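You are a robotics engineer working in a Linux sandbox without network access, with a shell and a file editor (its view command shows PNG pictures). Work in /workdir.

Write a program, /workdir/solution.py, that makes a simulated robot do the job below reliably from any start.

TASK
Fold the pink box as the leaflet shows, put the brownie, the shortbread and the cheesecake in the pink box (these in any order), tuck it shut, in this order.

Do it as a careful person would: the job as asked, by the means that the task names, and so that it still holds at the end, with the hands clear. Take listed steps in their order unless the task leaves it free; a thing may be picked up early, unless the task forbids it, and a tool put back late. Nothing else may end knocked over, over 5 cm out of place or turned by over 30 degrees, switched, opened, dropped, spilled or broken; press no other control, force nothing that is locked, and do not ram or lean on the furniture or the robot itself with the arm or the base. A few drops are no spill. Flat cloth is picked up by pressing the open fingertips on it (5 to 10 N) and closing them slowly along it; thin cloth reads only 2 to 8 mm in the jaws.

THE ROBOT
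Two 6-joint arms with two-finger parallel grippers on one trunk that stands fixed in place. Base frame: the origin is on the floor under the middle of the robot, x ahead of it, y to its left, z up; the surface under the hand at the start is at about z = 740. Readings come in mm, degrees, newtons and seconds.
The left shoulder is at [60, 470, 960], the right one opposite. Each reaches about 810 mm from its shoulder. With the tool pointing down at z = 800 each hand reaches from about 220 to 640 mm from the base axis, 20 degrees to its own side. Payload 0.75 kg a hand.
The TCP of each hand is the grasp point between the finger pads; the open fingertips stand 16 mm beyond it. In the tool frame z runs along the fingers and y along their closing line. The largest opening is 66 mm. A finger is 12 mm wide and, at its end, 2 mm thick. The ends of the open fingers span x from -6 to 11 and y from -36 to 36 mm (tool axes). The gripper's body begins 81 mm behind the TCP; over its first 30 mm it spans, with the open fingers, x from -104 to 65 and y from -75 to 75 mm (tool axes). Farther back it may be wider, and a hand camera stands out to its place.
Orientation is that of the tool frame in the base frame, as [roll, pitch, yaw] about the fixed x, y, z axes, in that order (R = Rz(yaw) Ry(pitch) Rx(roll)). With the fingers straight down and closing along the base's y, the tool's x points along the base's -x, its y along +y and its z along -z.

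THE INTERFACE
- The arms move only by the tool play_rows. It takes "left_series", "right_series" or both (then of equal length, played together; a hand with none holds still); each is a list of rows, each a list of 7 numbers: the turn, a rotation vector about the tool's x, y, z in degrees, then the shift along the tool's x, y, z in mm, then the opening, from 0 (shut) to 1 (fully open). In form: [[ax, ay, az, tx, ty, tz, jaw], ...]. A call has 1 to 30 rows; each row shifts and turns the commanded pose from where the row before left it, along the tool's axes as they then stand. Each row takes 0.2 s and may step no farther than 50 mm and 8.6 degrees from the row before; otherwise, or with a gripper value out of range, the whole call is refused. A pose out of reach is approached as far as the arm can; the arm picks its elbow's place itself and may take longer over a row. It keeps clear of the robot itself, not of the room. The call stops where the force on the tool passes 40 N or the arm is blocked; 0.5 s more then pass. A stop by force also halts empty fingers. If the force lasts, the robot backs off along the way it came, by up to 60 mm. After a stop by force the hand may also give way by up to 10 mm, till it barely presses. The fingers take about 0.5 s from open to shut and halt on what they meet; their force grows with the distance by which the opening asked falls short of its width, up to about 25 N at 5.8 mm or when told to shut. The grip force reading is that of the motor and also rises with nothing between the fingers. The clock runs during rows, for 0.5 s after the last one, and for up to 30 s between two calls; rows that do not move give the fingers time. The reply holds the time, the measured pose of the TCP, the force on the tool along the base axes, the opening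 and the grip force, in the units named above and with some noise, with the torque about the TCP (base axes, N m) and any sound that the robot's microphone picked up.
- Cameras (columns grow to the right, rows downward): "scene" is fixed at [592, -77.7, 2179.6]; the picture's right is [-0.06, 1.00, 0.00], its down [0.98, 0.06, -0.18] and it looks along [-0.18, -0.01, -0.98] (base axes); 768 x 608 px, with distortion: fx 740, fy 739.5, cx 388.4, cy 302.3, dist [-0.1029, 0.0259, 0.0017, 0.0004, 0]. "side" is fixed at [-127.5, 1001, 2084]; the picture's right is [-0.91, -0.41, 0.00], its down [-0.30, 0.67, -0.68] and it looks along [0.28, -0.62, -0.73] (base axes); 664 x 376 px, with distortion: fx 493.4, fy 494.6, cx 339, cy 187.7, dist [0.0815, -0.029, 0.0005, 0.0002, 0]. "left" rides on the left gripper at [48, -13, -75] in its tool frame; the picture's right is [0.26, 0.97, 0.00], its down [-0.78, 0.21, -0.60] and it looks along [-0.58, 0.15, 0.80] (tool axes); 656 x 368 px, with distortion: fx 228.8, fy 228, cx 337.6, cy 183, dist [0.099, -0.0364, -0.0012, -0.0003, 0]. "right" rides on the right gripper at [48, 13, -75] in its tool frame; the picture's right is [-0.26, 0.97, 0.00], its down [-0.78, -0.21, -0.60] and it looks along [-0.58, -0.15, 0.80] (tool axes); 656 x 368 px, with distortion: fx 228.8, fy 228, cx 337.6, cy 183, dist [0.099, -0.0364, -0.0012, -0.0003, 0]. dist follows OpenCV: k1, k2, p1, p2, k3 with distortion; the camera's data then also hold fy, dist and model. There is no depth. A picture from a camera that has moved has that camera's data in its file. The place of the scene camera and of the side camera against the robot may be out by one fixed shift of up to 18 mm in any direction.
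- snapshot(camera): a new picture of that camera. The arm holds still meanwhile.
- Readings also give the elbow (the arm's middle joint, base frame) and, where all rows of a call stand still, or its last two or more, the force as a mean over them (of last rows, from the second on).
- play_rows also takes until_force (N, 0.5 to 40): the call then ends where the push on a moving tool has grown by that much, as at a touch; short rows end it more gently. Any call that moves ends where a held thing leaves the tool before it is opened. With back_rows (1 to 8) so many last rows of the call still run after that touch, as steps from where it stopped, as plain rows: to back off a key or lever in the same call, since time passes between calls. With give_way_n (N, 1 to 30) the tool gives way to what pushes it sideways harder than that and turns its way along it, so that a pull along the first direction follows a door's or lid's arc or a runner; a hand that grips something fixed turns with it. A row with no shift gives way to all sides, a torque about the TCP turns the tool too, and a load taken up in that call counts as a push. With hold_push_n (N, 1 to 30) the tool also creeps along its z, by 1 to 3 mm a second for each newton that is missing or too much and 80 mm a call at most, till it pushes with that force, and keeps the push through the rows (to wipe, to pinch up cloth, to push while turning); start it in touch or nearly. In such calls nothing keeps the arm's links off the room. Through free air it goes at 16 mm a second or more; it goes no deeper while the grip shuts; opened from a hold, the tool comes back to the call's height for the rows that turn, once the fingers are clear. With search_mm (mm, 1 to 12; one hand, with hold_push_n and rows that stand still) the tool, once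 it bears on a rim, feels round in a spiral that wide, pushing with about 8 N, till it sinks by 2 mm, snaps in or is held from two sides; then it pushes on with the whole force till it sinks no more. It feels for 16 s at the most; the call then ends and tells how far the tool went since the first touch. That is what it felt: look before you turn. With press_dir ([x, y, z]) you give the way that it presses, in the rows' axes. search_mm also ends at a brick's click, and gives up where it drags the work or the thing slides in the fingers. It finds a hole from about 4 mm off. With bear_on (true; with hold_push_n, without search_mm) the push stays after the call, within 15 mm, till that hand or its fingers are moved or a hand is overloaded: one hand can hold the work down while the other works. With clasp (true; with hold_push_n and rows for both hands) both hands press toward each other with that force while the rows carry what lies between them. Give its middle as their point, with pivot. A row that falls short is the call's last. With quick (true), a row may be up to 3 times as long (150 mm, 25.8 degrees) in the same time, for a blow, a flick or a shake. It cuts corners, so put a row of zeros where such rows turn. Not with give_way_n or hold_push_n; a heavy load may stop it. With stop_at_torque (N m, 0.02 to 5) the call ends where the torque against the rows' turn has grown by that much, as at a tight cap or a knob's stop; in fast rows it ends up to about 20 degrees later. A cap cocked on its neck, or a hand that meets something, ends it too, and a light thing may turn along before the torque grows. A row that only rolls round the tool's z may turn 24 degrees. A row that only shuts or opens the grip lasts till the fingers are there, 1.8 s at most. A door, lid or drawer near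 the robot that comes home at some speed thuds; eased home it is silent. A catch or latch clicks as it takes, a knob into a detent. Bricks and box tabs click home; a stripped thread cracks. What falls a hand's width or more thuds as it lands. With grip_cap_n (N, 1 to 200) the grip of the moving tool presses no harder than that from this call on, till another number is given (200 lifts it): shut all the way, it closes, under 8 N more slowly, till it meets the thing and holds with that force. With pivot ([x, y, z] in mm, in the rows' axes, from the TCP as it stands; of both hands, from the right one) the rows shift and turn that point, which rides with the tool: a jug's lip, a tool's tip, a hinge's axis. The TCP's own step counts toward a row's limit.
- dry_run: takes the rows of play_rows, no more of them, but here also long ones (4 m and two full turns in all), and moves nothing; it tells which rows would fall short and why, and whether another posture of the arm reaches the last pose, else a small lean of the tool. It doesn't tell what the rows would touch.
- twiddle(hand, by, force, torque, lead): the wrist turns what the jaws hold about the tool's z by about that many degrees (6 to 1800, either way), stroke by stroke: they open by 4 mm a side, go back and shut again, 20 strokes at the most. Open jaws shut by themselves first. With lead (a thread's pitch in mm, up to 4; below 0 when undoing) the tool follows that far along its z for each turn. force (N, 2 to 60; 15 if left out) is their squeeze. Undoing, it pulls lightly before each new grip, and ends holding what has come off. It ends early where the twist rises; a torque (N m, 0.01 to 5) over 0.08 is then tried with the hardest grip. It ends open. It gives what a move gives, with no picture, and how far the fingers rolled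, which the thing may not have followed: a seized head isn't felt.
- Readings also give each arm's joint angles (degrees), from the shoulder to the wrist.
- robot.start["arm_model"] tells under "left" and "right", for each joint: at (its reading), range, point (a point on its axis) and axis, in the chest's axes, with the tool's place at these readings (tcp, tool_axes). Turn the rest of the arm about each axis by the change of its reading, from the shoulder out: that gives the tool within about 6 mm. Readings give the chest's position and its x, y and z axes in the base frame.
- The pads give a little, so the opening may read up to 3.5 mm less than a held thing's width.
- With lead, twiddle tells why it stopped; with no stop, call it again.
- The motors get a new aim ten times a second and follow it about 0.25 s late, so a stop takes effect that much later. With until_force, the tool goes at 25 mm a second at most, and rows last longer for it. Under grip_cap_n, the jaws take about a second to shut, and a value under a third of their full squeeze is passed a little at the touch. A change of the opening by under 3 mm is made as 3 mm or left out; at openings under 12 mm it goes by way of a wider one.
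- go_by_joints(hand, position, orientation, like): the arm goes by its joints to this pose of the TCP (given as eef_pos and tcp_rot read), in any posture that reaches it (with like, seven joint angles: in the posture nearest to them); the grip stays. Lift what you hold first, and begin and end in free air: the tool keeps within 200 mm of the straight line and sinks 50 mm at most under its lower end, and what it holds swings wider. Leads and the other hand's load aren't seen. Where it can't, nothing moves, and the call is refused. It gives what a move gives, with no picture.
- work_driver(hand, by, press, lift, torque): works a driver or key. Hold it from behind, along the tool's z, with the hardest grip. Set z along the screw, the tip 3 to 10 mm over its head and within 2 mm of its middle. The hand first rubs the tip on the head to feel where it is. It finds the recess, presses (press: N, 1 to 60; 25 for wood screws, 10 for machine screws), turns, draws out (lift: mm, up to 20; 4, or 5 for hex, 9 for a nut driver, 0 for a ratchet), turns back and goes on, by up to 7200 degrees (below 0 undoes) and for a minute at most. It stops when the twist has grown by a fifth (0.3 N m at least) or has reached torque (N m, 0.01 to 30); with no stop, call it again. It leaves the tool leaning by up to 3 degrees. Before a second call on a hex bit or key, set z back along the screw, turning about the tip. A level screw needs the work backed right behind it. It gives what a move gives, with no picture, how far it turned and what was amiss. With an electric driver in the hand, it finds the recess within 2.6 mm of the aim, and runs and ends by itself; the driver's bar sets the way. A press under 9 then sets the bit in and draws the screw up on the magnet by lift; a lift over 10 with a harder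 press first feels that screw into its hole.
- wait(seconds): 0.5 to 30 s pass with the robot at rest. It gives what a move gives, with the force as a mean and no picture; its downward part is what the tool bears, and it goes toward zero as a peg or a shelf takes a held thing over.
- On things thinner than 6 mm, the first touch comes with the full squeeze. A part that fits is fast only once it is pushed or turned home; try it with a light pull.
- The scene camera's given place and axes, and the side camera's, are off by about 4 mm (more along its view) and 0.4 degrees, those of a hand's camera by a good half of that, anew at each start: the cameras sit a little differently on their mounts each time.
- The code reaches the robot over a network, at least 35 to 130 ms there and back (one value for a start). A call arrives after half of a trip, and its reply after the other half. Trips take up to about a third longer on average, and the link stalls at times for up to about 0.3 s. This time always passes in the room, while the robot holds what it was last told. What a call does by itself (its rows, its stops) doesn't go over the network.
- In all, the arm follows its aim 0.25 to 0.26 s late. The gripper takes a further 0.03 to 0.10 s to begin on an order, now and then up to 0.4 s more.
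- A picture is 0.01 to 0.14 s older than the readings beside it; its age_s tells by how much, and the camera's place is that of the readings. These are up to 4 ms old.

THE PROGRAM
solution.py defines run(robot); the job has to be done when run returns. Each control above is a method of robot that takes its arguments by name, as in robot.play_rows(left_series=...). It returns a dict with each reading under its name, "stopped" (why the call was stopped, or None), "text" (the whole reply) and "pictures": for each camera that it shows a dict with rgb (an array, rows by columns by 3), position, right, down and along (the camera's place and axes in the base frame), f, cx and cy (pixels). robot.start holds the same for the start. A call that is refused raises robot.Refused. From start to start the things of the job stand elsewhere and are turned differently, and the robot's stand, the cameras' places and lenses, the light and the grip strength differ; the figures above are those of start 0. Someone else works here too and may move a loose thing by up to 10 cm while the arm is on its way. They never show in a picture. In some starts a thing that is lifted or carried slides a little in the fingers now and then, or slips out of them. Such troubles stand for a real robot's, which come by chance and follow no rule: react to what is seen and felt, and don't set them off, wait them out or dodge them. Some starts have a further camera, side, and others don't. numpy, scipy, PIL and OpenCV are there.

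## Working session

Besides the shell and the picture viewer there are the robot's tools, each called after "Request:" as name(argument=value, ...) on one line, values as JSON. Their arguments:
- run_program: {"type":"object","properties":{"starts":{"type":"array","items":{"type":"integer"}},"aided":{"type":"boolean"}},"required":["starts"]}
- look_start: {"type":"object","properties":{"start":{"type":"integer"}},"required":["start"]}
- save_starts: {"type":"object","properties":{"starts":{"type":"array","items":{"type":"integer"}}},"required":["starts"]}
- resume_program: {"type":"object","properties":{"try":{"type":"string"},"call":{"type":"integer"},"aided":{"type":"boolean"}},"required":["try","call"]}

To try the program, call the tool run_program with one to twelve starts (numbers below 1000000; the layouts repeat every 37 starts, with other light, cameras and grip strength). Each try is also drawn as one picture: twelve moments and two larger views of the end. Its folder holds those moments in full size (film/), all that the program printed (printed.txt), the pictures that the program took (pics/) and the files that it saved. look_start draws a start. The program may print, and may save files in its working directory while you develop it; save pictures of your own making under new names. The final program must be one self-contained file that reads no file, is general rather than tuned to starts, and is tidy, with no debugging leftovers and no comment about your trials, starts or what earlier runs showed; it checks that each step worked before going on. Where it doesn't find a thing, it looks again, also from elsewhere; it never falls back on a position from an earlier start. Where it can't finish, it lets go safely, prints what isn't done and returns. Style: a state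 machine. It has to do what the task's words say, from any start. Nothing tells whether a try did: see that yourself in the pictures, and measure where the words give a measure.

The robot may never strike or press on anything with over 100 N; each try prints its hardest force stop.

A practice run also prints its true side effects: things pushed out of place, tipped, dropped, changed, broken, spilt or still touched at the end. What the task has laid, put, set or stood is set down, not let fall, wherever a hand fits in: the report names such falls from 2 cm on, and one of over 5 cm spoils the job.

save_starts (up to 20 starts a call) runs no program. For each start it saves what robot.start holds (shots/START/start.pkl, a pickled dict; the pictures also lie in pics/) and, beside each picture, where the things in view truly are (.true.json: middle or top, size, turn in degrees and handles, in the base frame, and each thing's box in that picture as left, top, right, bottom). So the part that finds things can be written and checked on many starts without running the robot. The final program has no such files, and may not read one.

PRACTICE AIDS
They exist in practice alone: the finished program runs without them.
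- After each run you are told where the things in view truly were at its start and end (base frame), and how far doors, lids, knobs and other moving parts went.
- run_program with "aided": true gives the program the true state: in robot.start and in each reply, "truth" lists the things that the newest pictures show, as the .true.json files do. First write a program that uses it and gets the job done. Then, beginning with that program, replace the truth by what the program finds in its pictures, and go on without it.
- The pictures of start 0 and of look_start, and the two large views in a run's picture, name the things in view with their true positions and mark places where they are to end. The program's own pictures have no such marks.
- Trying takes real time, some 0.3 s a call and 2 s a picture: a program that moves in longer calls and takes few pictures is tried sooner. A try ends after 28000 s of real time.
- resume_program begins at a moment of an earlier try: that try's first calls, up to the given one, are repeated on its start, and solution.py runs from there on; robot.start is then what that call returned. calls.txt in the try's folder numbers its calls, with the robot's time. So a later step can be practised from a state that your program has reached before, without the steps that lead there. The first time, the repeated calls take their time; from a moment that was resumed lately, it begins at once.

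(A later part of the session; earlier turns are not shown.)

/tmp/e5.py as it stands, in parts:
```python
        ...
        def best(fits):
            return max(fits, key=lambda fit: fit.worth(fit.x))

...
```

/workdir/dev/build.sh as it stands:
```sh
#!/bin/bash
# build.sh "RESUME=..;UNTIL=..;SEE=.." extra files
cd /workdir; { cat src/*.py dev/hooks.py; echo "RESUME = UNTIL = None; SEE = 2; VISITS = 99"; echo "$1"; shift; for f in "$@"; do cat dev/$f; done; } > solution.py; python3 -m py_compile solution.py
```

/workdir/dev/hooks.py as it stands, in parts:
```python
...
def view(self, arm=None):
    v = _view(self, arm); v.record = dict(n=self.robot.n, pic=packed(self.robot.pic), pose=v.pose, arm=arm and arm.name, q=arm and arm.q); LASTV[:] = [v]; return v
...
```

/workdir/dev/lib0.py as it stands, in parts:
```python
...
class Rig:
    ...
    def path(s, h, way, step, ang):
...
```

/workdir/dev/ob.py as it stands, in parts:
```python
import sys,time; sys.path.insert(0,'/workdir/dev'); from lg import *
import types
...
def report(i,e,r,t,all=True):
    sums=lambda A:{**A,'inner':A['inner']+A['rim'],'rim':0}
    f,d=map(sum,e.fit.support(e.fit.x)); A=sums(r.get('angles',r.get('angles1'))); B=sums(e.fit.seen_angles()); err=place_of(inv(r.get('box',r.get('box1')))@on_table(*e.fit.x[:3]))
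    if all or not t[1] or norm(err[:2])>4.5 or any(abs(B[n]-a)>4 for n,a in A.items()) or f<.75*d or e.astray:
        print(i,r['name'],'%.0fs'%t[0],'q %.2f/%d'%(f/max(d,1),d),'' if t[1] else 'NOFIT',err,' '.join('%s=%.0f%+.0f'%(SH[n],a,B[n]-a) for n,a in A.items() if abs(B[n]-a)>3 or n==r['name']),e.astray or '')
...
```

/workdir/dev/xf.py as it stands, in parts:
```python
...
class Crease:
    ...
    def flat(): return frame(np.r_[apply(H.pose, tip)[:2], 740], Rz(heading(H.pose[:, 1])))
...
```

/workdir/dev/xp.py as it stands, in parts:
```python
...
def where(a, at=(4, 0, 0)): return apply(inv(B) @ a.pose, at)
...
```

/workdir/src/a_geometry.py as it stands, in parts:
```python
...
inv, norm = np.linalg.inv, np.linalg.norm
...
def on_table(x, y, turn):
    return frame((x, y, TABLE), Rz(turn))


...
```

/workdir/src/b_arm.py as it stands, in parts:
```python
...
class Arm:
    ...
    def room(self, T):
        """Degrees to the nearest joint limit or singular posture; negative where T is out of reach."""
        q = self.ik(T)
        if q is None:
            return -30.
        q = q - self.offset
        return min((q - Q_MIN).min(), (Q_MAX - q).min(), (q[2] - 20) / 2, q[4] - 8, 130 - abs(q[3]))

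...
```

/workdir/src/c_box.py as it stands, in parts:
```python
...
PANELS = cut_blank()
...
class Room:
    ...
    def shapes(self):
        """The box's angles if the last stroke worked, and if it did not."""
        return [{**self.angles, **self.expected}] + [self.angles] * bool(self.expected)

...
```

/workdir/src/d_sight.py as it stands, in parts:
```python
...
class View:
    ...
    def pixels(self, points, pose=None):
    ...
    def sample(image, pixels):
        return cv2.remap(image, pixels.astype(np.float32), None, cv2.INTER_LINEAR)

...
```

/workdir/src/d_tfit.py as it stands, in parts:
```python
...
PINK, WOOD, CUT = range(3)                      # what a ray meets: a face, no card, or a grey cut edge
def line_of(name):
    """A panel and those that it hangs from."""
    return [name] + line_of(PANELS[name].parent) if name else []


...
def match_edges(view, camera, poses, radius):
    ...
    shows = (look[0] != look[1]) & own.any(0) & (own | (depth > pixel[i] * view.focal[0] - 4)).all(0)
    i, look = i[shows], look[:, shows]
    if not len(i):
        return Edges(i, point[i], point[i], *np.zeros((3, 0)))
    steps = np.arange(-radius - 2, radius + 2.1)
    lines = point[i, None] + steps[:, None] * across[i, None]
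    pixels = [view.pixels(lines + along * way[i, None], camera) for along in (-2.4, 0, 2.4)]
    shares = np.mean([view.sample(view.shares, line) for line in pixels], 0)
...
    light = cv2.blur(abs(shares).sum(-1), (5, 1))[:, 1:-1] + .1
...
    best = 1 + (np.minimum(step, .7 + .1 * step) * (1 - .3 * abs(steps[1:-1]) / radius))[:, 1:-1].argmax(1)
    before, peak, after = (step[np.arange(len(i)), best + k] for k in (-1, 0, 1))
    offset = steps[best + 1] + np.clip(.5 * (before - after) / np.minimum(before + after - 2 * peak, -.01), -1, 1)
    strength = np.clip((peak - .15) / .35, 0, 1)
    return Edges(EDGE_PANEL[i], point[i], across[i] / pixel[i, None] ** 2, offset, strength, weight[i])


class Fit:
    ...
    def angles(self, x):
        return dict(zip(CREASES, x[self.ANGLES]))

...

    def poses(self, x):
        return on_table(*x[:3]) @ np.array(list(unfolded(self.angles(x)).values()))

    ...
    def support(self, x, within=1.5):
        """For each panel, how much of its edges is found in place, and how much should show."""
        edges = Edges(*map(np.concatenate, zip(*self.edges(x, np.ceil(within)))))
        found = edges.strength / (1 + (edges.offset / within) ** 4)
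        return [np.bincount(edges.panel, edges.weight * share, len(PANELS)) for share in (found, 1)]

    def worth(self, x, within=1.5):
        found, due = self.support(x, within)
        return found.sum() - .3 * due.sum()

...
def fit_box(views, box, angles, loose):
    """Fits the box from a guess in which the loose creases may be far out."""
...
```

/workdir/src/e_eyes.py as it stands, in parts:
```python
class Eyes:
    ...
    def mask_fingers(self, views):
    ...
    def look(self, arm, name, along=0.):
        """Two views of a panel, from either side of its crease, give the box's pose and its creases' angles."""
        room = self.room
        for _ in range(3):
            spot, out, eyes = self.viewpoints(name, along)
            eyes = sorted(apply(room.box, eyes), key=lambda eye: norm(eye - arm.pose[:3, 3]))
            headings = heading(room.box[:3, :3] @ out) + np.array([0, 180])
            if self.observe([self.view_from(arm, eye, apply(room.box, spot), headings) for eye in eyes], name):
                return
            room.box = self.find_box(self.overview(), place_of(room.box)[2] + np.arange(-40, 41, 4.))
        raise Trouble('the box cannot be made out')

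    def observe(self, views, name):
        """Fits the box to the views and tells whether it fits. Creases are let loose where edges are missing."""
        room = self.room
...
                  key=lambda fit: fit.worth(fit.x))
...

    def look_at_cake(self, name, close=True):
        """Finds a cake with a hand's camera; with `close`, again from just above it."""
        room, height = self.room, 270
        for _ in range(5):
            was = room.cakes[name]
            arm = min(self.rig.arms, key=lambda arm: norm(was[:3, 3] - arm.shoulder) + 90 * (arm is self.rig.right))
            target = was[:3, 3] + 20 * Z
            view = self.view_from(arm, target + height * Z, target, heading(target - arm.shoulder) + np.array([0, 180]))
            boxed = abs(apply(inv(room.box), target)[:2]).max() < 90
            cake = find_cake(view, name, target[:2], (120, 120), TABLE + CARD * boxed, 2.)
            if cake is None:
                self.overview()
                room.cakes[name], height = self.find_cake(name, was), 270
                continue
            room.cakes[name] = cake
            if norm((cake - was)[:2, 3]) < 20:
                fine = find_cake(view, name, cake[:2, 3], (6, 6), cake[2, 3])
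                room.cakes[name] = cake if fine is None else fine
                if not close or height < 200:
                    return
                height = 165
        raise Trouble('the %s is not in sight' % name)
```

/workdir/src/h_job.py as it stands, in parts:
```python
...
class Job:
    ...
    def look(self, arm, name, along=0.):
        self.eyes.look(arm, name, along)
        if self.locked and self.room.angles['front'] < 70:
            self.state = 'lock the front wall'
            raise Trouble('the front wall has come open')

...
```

```bash
cd /workdir; cat > /tmp/e6.py <<'E'
import sys; sys.path.insert(0,'/workdir/dev'); from ed import *
cut(T,"    rising = np.einsum(","    best = 1 +",'''    gains, losses = (sign * (shares[:, 2:] - shares[:, :-2])[np.arange(len(i)), :, side]
                     for sign, side in zip((1, -1), look[::-1]))
    telling = np.where(((look[1] == CUT) | (look[0] == WOOD))[:, None], gains, losses)       # the card's own colour
    light = cv2.blur(abs(shares).sum(-1), (5, 1))[:, 1:-1] + .1
    step = np.minimum(gains + losses, 3 * telling) / light * (view.sample(view.free, pixels[1])[:, 1:-1] > .9)
''')
cut(E,"        room, loose = self.room","    def look_at_cake",'''        room = self.room
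        loose = {name} | {crease for crease, angle in room.expected.items() if abs(angle - room.angles[crease]) > 14}
        fit = max((fit_box(self.mask_fingers(views), room.box, angles, loose) for angles in room.shapes()),
                  key=lambda fit: fit.worth(fit.x))
        astray = {crease for panel, found, due in zip(PANELS, *fit.support(fit.x)) if found < .4 * due - 6
                  for crease in line_of(panel)}
        if astray:
            again = fit_box(views, on_table(*fit.x[:3]), fit.angles(fit.x), loose | astray)
            fit = again if again.worth(again.x) > fit.worth(fit.x) + 12 else fit
        found, due = map(sum, fit.support(fit.x))
        self.fit, self.astray = fit, astray
        if found > max(50, .6 * due):
            room.box, room.angles, room.expected = on_table(*fit.x[:3]), fit.seen_angles(), {}
            return True

''')
sub(E,'''        def best(fits):
            return max(fits, key=lambda fit: fit.worth(fit.x))

''','')
sub(T,"    def poses(self, x):",'''    def seen_angles(self):
        """The fitted angles. Creases that the pictures tell little about keep their guess; nearly flat is flat."""
        seen = (np.diag(inv(self.information)) < .8) | (self.spread > 10)
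        return {name: angle * (abs(angle) > 1.5) for name, angle in self.angles(np.where(seen, self.x, self.guess)).items()}

    def poses(self, x):''')
sub('/workdir/dev/ob.py',"B=sums(e.fit.angles(e.fit.x))","B=sums(e.fit.seen_angles())")
sub('/workdir/dev/ob.py',"f<.8*d or e.astray","f<.75*d or e.astray")
E
python3 /tmp/e6.py; dev/build.sh "SEE=0"; time python3 dev/ob.py 082_start10 | cut -c1-170 | head -70
```

```text
12 far side 1s q 0.72/428  [0.9 0.3 0.3] FS=18+2 
13 far side 1s q 0.73/353  [ 1.2 -0.2  0.2] FS=54+1 
36 front 1s q 0.82/286  [1.7 0.6 0.4] FW=52+1 nfe=83+7 
37 front 1s q 0.84/300  [1.6 0.4 0.4] FW=55+1 nfe=83+7 
38 front 0s q 0.82/310  [1.8 0.8 0.2] FW=55+1 nfe=83+12 
39 front 1s q 0.82/321  [2.  0.4 0.2] FW=56+1 nfe=83+15 
40 front 1s q 0.82/312  [2.1 0.4 0.4] FW=55+2 nfe=83+14 
41 front 0s q 0.83/320  [2.1 0.5 0.2] FW=55+1 nfe=83+14 
42 front 1s q 0.91/249  [0.4 0.7 0.3] FW=90-0 IW=179-76 ffe=90-4 nfe=90+8 
43 far wing 0s q 0.86/328  [1.9 0.2 0.2] IW=179-76 fw=0-0 ffe=90-4 nfe=90+8 
44 far wing 0s q 0.86/338  [1.6 1.  0.3] IW=179-76 fw=0-0 ffe=90-4 nfe=90+8 
45 far wing 1s q 0.78/346  [1.4 0.9 0.3] IW=179-76 fw=15+4 ffe=90-4 nfe=90+8 
46 far wing 1s q 0.81/340  [1.1 0.4 0.3] IW=179-76 fw=16+4 ffe=90-4 nfe=90+8 
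47 far wing 1s q 0.80/335  [1.  0.8 0.3] IW=179-76 fw=16+4 ffe=90-4 nfe=90+8 
48 far wing 1s q 0.80/327  [0.8 0.9 0.4] IW=179-76 fw=17+4 ffe=90-4 nfe=90+8 
49 far wing 0s q 0.79/350  [2.  0.9 0.3] IW=179-76 fw=17+4 ffe=90-4 nfe=90+8 
50 far wing 1s q 0.78/332  [1.1 0.7 0.4] IW=179-76 fw=18+4 ffe=90-4 nfe=90+8 
51 far wing 1s q 0.81/335  [1.2 0.4 0.3] IW=179-76 fw=18+3 ffe=90-4 nfe=90+8 
52 far wing 0s q 0.81/354  [1.6 0.4 0.3] IW=179-76 fw=18+4 ffe=90-4 nfe=90+8 
53 far wing 1s q 0.81/321  [1.1 1.1 0.4] IW=179-76 fw=19+3 ffe=90-4 nfe=90+8 
54 far wing 1s q 0.88/393  [0.7 0.8 0.3] IW=179-76 fw=70+1 ffe=90-4 nfe=90+8 
55 far wing 1s q 0.85/354  [0.7 0.5 0.2] IW=179-76 fw=90+1 ffe=90-4 nfe=90+8 
56 flap 0s q 0.76/367  [0.4 0.4 0.2] IW=179-76 FL=0-0 ffe=90-4 nfe=90+8 
57 flap 1s q 0.72/347  [0.7 0.9 0.3] IW=179-76 FL=3+2 ffe=90-4 nfe=90+8 
58 flap 1s q 0.72/358  [-0.   0.6  0.3] IW=179-76 FL=12+5 ffe=90-4 nfe=90+8 
59 flap 1s q 0.74/367  [-0.2  1.2  0.2] IW=179-76 FL=14+6 ffe=90-4 nfe=90+8 
60 flap 0s q 0.74/392  [0.7 0.  0.2] IW=179-76 FL=14+5 ffe=90-4 nfe=90+8 
61 flap 1s q 0.74/347  [0.5 0.7 0.3] IW=179-76 FL=15+5 ffe=90-4 nfe=90+8 
62 flap 1s q 0.73/365  [0.7 1.3 0.3] IW=179-76 FL=14+6 ffe=90-4 nfe=90+8 
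63 flap 0s q 0.75/410  [0.9 1.1 0.3] IW=179-76 FL=14+5 ffe=90-4 nfe=90+8 
64 flap 1s q 0.78/410  [1.2 0.3 0.3] IW=179-76 FL=42+0 ffe=90-4 nfe=90+8 
65 flap 1s q 0.82/417  [-0.3  0.5  0.2] IW=179-76 FL=63+2 ffe=90-4 nfe=90+8 
66 near wing 0s q 0.94/329  [1.1 2.6 0.4] FW=90+4 IW=179-76 ffe=90-4 nw=1-1 nfe=90+8 
67 near wing 0s q 0.94/307  [1.7 3.6 0.5] FW=90+4 IW=179-76 ffe=90-4 nw=1-1 nfe=90+8 
68 near wing 1s q 0.95/316  [1.8 3.  0.4] FW=90+4 IW=179-76 ffe=90-4 nw=24-0 nfe=90+8 
69 near wing 1s q 0.95/423  [1.8 2.8 0.4] FW=90+4 IW=179-76 ffe=90-4 nw=69+1 nfe=90+8 
70 near wing 1s q 0.95/387  [1.8 2.6 0.3] FW=90+4 IW=179-76 ffe=90-4 nw=86+1 nfe=90+8 
71 near wing 1s q 0.95/416  [1.5 2.6 0.4] FW=90+4 IW=179-76 ffe=90-4 nw=95+1 nfe=90+8 
72 near back ear 0s q 0.86/433  [1.4 2.2 0.2] FW=90+5 IW=179-76 ffe=90-4 nfe=90+8 nbe=78+1 
73 near back ear 0s q 0.85/427  [0.7 2.1 0.3] FW=90+5 IW=179-76 ffe=90-4 nfe=90+8 nbe=78+0 
74 near back ear 1s q 0.86/427  [1.1 2.5 0.3] FW=90+5 IW=179-76 ffe=90-4 nfe=90+8 nbe=92+0 
75 far back ear 0s q 0.90/398  [1.3 2.3 0.3] FW=90+6 IW=179-76 ffe=90-4 fbe=81+0 nfe=90+8 
76 far back ear 1s q 0.90/403  [1.4 2.4 0.3] FW=90+6 IW=179-76 ffe=90-4 fbe=91+0 nfe=90+8 
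77 lid 0s q 0.85/367  [0.7 1.6 0.3] FW=90+6 IW=179-76 LID=-0+0 ffe=90-4 nfe=90+8 
78 lid 0s q 0.85/372  [0.7 1.5 0.3] FW=90+6 IW=179-76 LID=-1+1 ffe=90-4 nfe=90+8 
79 lid 0s q 0.84/370  [1.2 2.  0.1] FW=83+13 IW=118-14 LID=-2+2 ffe=89-3 nfe=89+9 
80 base 1s q 0.80/371  [ 7.8  0.5 -0. ] FW=58+29 IW=113-9 nfe=85+12 {'base', 'far side', 'far back ear'}
81 front 0s q 0.68/370  [12.2  0.9  0.1] FW=58+15 IW=113-9 fw=89+4 nw=95+3 nfe=85+12 
82 front 0s q 0.74/325  [16.1  0.8  0.3] FW=56+23 IW=113-8 fw=89+4 nw=95+4 nfe=84+13 
83 front 1s q 0.91/322  [0.1 0.7 0.3] FW=90-1 IW=179-75 ffe=90-5 nfe=90+8 
84 far wing 0s q 0.88/412  [ 2.6 -0.1  0.2] IW=179-75 fw=89+1 ffe=90-5 nfe=90+8 
85 flap 0s q 0.91/418  [ 1.  -0.4  0.2] IW=179-75 FL=61-1 ffe=90-5 nfe=90+8 
86 near wing 0s q 0.95/353  [1.6 2.1 0.4] FW=90+3 IW=179-75 ffe=90-5 nw=95+1 nfe=90+8 
87 near back ear 0s q 0.84/439  [1.6 1.5 0.3] FW=90+3 IW=179-75 ffe=90-5 nfe=90+8 nbe=91+0 
88 far back ear 0s q 0.89/419  [1.4 1.  0.4] FW=90+6 IW=179-75 ffe=90-5 fbe=91+0 nfe=90+8 
89 lid 0s q 0.88/421  [1.7 0.6 0.3] FW=90+6 IW=179-75 LID=-2+2 ffe=90-5 nfe=90+8 
90 base 0s q 0.96/225  [0.5 0.9 0.3] FW=90+6 IW=179-75 ffe=90-4 nfe=90+8 
91 base 0s q 0.97/227  [1.1 0.9 0.1] FW=90+6 IW=179-75 nfe=90+8 
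92 base 0s q 0.92/350  [0.6 0.5 0.4] FW=90+6 IW=179-74 ffe=90-4 nfe=90+8 
93 base 0s q 0.91/362  [0.8 0.4 0.3] FW=90+6 IW=179-74 ffe=90-4 nfe=90+8 
94 base 0s q 0.91/359  [0.6 0.4 0.3] FW=90+6 IW=179-74 ffe=90-4 nfe=90+8 
95 base 0s q 0.91/364  [0.8 0.4 0.3] FW=90+6 IW=179-74 ffe=90-4 nfe=90+8 
96 base 0s q 0.92/362  [0.8 0.6 0.4] FW=90+6 IW=179-74 ffe=90-4 nfe=90+8 
97 base 0s q 0.92/354  [0.6 0.7 0.4] FW=90+6 IW=179-74 ffe=90-4 nfe=90+8 
98 flap 0s q 0.95/481  [0.4 0.5 0.2] FW=90+6 IW=179-74 FL=61+0 ffe=90-4 nfe=90+8 
99 flap 1s q 0.86/369  [ 1.7 -0.   0.3] IW=179-74 FL=61-1 ffe=90-4 nfe=90+8 
100 flap 1s q 0.90/433  [ 1.4 -0.1  0.4] IW=179-74 FL=64-1 ffe=90-4 nfe=90+8 
101 flap 1s q 0.88/341  [-0.6  0.8  0.3] IW=179-75 FL=63+3 ffe=90-5 nfe=90+8 
102 flap 1s q 0.88/351  [-0.2  1.   0. ] IW=179-74 FL=63+3 ffe=90-5 nfe=90+8 
103 flap 1s q 0.89/325  [-0.6  0.6  0.2] IW=179-74 FL=63-2 ffe=90-5 nfe=90+8 
real	0m52.139s
user	0m51.281s
sys	0m0.831s
```

```bash
cd /workdir; wc -l src/*.py dev/*.py; cat dev/build.sh; cat src/d_tfit.py
```

```text
   121 src/a_geometry.py
   241 src/b_arm.py
   104 src/c_box.py
   160 src/d_sight.py
   224 src/d_tfit.py
   186 src/e_eyes.py
   171 src/f_motion.py
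   450 src/g_strokes.py
   292 src/h_job.py
    12 dev/a1.py
    37 dev/a2.py
    15 dev/a3.py
    15 dev/a4.py
   167 dev/base.py
    67 dev/box.py
    24 dev/cam.py
    20 dev/ck1.py
    31 dev/coll.py
    40 dev/devtools.py
    10 dev/dq.py
    12 dev/dr.py
    19 dev/dy.py
    16 dev/e1.py
    19 dev/e10.py
    18 dev/e2.py
    21 dev/e3.py
    31 dev/e4.py
    20 dev/e5.py
    25 dev/e6.py
    30 dev/e7.py
    30 dev/e8.py
    20 dev/e9.py
     5 dev/ed.py
    14 dev/f1.py
    11 dev/f10.py
    18 dev/f11.py
    12 dev/f12.py
    10 dev/f13.py
    11 dev/f14.py
    10 dev/f15.py
    17 dev/f16.py
    12 dev/f17.py
    17 dev/f18.py
    15 dev/f19.py
     8 dev/f2.py
    31 dev/f20.py
    14 dev/f21.py
    12 dev/f22.py
    15 dev/f3.py
     8 dev/f4.py
     8 dev/f5.py
     9 dev/f6.py
     9 dev/f7.py
     7 dev/f8.py
    14 dev/f9.py
    70 dev/flat.py
    17 dev/g1.py
     8 dev/g2.py
     9 dev/g3.py
    32 dev/g4.py
    20 dev/g5.py
    16 dev/g6.py
    26 dev/geo.py
     2 dev/h1.py
     9 dev/h2.py
    10 dev/h3.py
    14 dev/h4.py
   132 dev/hooks.py
    12 dev/kin.py
    18 dev/kinlib.py
    12 dev/lg.py
    64 dev/lib0.py
    33 dev/med.py
    33 dev/mock.py
    45 dev/mock2.py
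    14 dev/mont.py
    37 dev/ob.py
    43 dev/opt.py
    17 dev/rect.py
   131 dev/rig.py
    39 dev/s1.py
    35 dev/s2.py
    23 dev/s3.py
    18 dev/s4.py
    31 dev/s5.py
    13 dev/s6.py
    16 dev/s7.py
    16 dev/s8.py
    17 dev/sh.py
     7 dev/stn.py
    25 dev/t1.py
    14 dev/t2.py
     6 dev/tmpflat.py
    17 dev/top.py
    72 dev/vis0.py
   378 dev/xf.py
    14 dev/xp.py
  4500 total
#!/bin/bash
# build.sh "RESUME=..;UNTIL=..;SEE=.." extra files
cd /workdir; { cat src/*.py dev/hooks.py; echo "RESUME = UNTIL = None; SEE = 2; VISITS = 99"; echo "$1"; shift; for f in "$@"; do cat dev/$f; done; } > solution.py; python3 -m py_compile solution.py


# ------------------------------------------------------------------------------------------------ fitting the box
PINK, WOOD, CUT = range(3)                      # what a ray meets: a face, no card, or a grey cut edge


def line_of(name):
    """A panel and those that it hangs from."""
    return [name] + line_of(PANELS[name].parent) if name else []


def slabs():
    """Each panel as a convex slab: its bounding planes with their looks, and short pieces of its edges."""
    planes, looks, pieces = np.tile([0., 0, 0, -1], (len(PANELS), 9, 1)), np.full((len(PANELS), 9), PINK), []
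    for i, (name, panel) in enumerate(PANELS.items()):
        planes[i, :2] = (0, 0, -1, 0), (0, 0, 1, -CARD)
        creases = [PANELS[other] for other in CREASES if name in (other, PANELS[other].parent)]
        corners = np.insert(panel.outline, 2, 0, 1)
        for j, (a, b) in enumerate(zip(corners, np.roll(corners, -1, 0)), 2):
            along, count = unit(b - a), round(norm(b - a) / 7)
            planes[i, j] = *np.cross(along, Z), -np.cross(along, Z) @ a
            if all(abs(((a + b) / 2 - crease.pivot) @ crease.out) > .1 for crease in creases):
                looks[i, j] = CUT
            pieces += [(i, *a + (b - a) * (k + .5) / count + z * Z, *along) for k in range(count) for z in (0, CARD)]
    pieces = np.array(pieces)
    return planes, looks, pieces[:, 0].astype(int), pieces[:, 1:4], pieces[:, 4:]


PLANES, LOOKS, EDGE_PANEL, EDGE_POINT, EDGE_WAY = slabs()
MOVES_WITH = np.array([[crease in line_of(name) for crease in CREASES] for name in PANELS])


def trace(poses, eye, rays):
    """What each ray meets first: its look, its panel and its distance."""
    planes = np.float32(PLANES @ inv(frame(-eye) @ poses)).transpose(1, 0, 2)
    slopes = planes[..., :3] @ np.float32(rays.T) + 1e-9
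    reach = -planes[..., 3:] / slopes
    entry = np.where(slopes < 0, reach, 0)
    depth = entry.max(0)
    depth[(depth > np.where(slopes > 0, reach, np.inf).min(0)) | (depth == 0)] = np.inf
    panel, ray = depth.argmin(0), np.arange(len(rays))
    depth, missed = depth[panel, ray], np.isinf(depth[panel, ray])
    return np.where(missed, WOOD, LOOKS[panel, entry[:, panel, ray].argmax(0)]), np.where(missed, -1, panel), depth


Edges = namedtuple('Edges', 'panel point gain offset strength weight')


def match_edges(view, camera, poses, radius):
    """Seeks each piece of edge that should show in a picture, up to `radius` pixels to either side of its place."""
    turn, eye = poses[EDGE_PANEL, :3, :3], camera[:3, 3]
    point = np.einsum('nij,nj->ni', turn, EDGE_POINT) + poses[EDGE_PANEL, :3, 3]
    way = np.einsum('nij,nj->ni', turn, EDGE_WAY)
    pixel, ray = norm(point - eye, axis=1) / view.focal[0], unit(point - eye)
    across = np.cross(way, ray)
    weight, across = np.minimum(1, 1.3 * norm(across, axis=1) / pixel), unit(across) * pixel[:, None]
    i = np.flatnonzero((ray @ camera[:3, 2] > .5) & (view.sample(view.free, view.pixels(point[None], camera))[0] > .9))
    look, panel, depth = (part.reshape(2, -1) for part in trace(
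        poses, eye, unit(np.vstack([(point - eye + side * across)[i] for side in (-.7, .7)]))))
    own = panel == EDGE_PANEL[i]
    shows = (look[0] != look[1]) & own.any(0) & (own | (depth > pixel[i] * view.focal[0] - 4)).all(0)
    i, look = i[shows], look[:, shows]
    if not len(i):
        return Edges(i, point[i], point[i], *np.zeros((3, 0)))
    steps = np.arange(-radius - 2, radius + 2.1)
    lines = point[i, None] + steps[:, None] * across[i, None]
    pixels = [view.pixels(lines + along * way[i, None], camera) for along in (-2.4, 0, 2.4)]
    shares = np.mean([view.sample(view.shares, line) for line in pixels], 0)
    gains, losses = (sign * (shares[:, 2:] - shares[:, :-2])[np.arange(len(i)), :, side]
                     for sign, side in zip((1, -1), look[::-1]))
    telling = np.where(((look[1] == CUT) | (look[0] == WOOD))[:, None], gains, losses)       # the card's own colour
    light = cv2.blur(abs(shares).sum(-1), (5, 1))[:, 1:-1] + .1
    step = np.minimum(gains + losses, 3 * telling) / light * (view.sample(view.free, pixels[1])[:, 1:-1] > .9)
    best = 1 + (np.minimum(step, .7 + .1 * step) * (1 - .3 * abs(steps[1:-1]) / radius))[:, 1:-1].argmax(1)
    before, peak, after = (step[np.arange(len(i)), best + k] for k in (-1, 0, 1))
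    offset = steps[best + 1] + np.clip(.5 * (before - after) / np.minimum(before + after - 2 * peak, -.01), -1, 1)
    strength = np.clip((peak - .15) / .35, 0, 1)
    return Edges(EDGE_PANEL[i], point[i], across[i] / pixel[i, None] ** 2, offset, strength, weight[i])


class Fit:
    """Fits the folded blank to pictures. Its figures are the box's place, the creases' angles and, for each picture,
    a twist that takes the camera to where it truly was. Each has a guess and a spread."""
    ANGLES = slice(3, 3 + len(CREASES))

    def __init__(self, views, box, angles, place_spread, angle_spread, camera_spread):
        self.views = views
        self.x = self.guess = np.r_[place_of(box), [angles[name] for name in CREASES], np.zeros(6 * len(views))]
        self.spread = np.r_[place_spread, angle_spread, np.tile(np.repeat(camera_spread, 3), len(views))]
        self.information = np.diag(self.spread ** -2.)

    def angles(self, x):
        return dict(zip(CREASES, x[self.ANGLES]))

    def seen_angles(self):
        """The fitted angles. Creases that the pictures tell little about keep their guess; nearly flat is flat."""
        seen = (np.diag(inv(self.information)) < .8) | (self.spread > 10)
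        return {name: angle * (abs(angle) > 1.5) for name, angle in self.angles(np.where(seen, self.x, self.guess)).items()}

    def poses(self, x):
        return on_table(*x[:3]) @ np.array(list(unfolded(self.angles(x)).values()))

    def cameras(self, x):
        return [view.pose @ twist(own) for view, own in zip(self.views, x[self.ANGLES.stop:].reshape(-1, 6))]

    def edges(self, x, radius):
        poses = self.poses(x)
        return [match_edges(view, camera, poses, radius) for view, camera in zip(self.views, self.cameras(x))]

    def surprise(self, x):
        return norm((x - self.guess) / self.spread) ** 2

    def support(self, x, within=1.5):
        """For each panel, how much of its edges is found in place, and how much should show."""
        edges = Edges(*map(np.concatenate, zip(*self.edges(x, np.ceil(within)))))
        found = edges.strength / (1 + (edges.offset / within) ** 4)
        return [np.bincount(edges.panel, edges.weight * share, len(PANELS)) for share in (found, 1)]

    def worth(self, x, within=1.5):
        found, due = self.support(x, within)
        return found.sum() - .3 * due.sum()

    def direction(self, changes):
        step = np.zeros(len(self.x))
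        step[self.ANGLES] = [changes.get(name, 0) for name in CREASES]
        return step

    def possible(self, x):
        return x[self.ANGLES].min() > -8 and x[self.ANGLES].max() < 112

    def cover(self, steps, mm=4., size=150):
        """Moves along these steps, coarsely and then finely, till the outline covers most pink and least wood."""
        middle, around = self.x[:2], mm * np.arange(-size, size + 1)
        plans = [view.plan(view.free * np.clip(2 * (view.pink - view.wood), -1, 1) * (view.is_pink() | view.is_wood()),
                           middle[0] + around, middle[1] + around, TABLE) for view in self.views]

        def covered(x):
            faces = [apply(pose, panel.face) for pose, panel in zip(self.poses(x), PANELS.values())]
            return sum(np.vdot(plan, painted([view.cast(face, TABLE) - middle for face in faces], size, mm))
                       for view, plan in zip(self.views, plans)) * mm ** 2 / 150 - self.surprise(x)

        best = covered(self.x)
        for scale, step in product((16, 16, 8, 8, 4, 4, 2, 2), steps):
            for x in filter(self.possible, [self.x + k * scale * step for k in (-2, -1, 1, 2)]):
                best, self.x = max((best, self.x), (covered(x), x), key=lambda choice: choice[0])

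    def scan(self, name):
        """Sets a crease to the angle at which most of the edges are found."""
        now = self.angles(self.x)[name]
        turns = [turn for turn in np.arange(-108, 109, 4) if -3 < now + turn < 104 or not turn]
        self.x = max((self.x + self.direction({name: turn}) for turn in turns),
                     key=lambda x: self.worth(x, 2.5) - self.surprise(x) / 2)

    def refine(self, radii):
        """Gauss-Newton steps on the edges that are found within each of these radii in turn."""
        for radius in radii:
            poses, cameras, rows = self.poses(self.x), self.cameras(self.x), []
            axes = [X, Y, Z] + [pose[:3, :3] @ np.cross(PANELS[name].out, Z) for pose, name in zip(poses[1:], CREASES)]
            pivots = [apply(pose, panel.pivot) for pose, panel in zip(poses, PANELS.values())]
            found = self.edges(self.x, radius)
            for k, (camera, edges) in enumerate(zip(cameras, found)):
                def turning(pivot):
                    return np.radians(np.cross(edges.point - pivot, edges.gain))

                turns = np.stack([turning(pivot) @ axis for pivot, axis in zip(pivots, axes[2:])], 1)
                own = -np.hstack([edges.gain @ camera[:3, :3], turning(camera[:3, 3]) @ camera[:3, :3]])
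                rows.append(np.hstack([edges.gain[:, :2], turns[:, :1], turns[:, 1:] * MOVES_WITH[edges.panel],
                                       np.kron(np.eye(len(cameras))[k], own)]))
            J, edges = np.vstack(rows), Edges(*map(np.concatenate, zip(*found)))
            step, prior = np.zeros(len(self.x)), self.spread ** -2.
            for scale in np.maximum(.8, radius * np.array([.7, .5, .35, .25, .25])):
                weight = edges.weight * edges.strength / (1 + ((edges.offset - J @ step) / scale) ** 2) / scale ** 2
                self.information = J.T * weight @ J + np.diag(prior)
                step = np.linalg.solve(self.information, J.T @ (weight * edges.offset) + prior * (self.guess - self.x))
            self.x = self.x + step


def fit_box(views, box, angles, loose):
    """Fits the box from a guess in which the loose creases may be far out."""
    spread = [30 if name in loose and name != 'rim' else 3 if angles[name] else .05 for name in CREASES]
    fit = Fit(views, box, angles, (40, 40, 10), spread, (.7, .15))
    loose = [name for name in CREASES if name in loose and name != 'rim']
    fit.cover([*np.eye(3, len(fit.x)) * [[1], [1], [.3]],
               *(fit.direction({name: .3 if name in ('back', 'lid') else 1}) for name in loose)])
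    fit.refine((8, 5))
    for name in loose:
        if name not in ('back', 'lid'):
            fit.scan(name)
    fit.refine((5, 3, 2, 2))
    return fit


def sight_blank(view, box):
    """The flat blank's pose in the camera's frame with its covariance, or None."""
    fit = Fit([view], box, dict.fromkeys(CREASES, 0), [.001] * 3, [.001] * len(CREASES), (10, 5))
    fit.refine((30, 24, 18, 12, 8, 5, 3, 2, 2))
    found, due = map(sum, fit.support(fit.x))
    if found > max(30, .5 * due):
        return view, inv(fit.cameras(fit.x)[0]) @ box, inv(fit.information)[-6:, -6:]


def calibrate(arms, sightings, box):
    """Sets the arms' joint offsets and camera seats so that their sightings of the blank agree; gives its pose."""
    spread = np.r_[np.tile([1, .6, .6, 2, 2, 2.5, 2, 2, 2, .3, .3, .3], 2), 30, 30, 1, 5]
    weights = [np.linalg.cholesky(inv(.5 * covariance + np.diag([.4] * 3 + [.08] * 3) ** 2)).T
               for _, _, covariance in sightings]

    def moved(x):
        return frame(box[:3, 3] + x[24:27], Rz(x[27]) @ box[:3, :3])

    def misfit(scaled):
        x, misses = scaled * spread, []
        for (view, seen, _), weight in zip(sightings, weights):
            own = x[12 * arms.index(view.arm):][:12]
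            camera = view.arm.fk(view.q + own[:6]) @ view.arm.given_mount @ twist(own[6:])
            misses.append(weight @ untwist(inv(camera) @ moved(x) @ inv(seen)))
        return np.concatenate(misses + [scaled])

    x = least_squares(misfit, np.zeros(28), loss='soft_l1', f_scale=2).x * spread
    for arm, own in zip(arms, x[:24].reshape(2, 12)):
        motors = arm.ik(arm.goal) - arm.offset
        arm.offset, arm.mount = own[:6], arm.given_mount @ twist(own[6:])
        arm.aim = arm.aim._replace(point=arm.aim.point._replace(pose=arm.fk(motors + arm.offset)))
    return on_table(*place_of(moved(x)))
```

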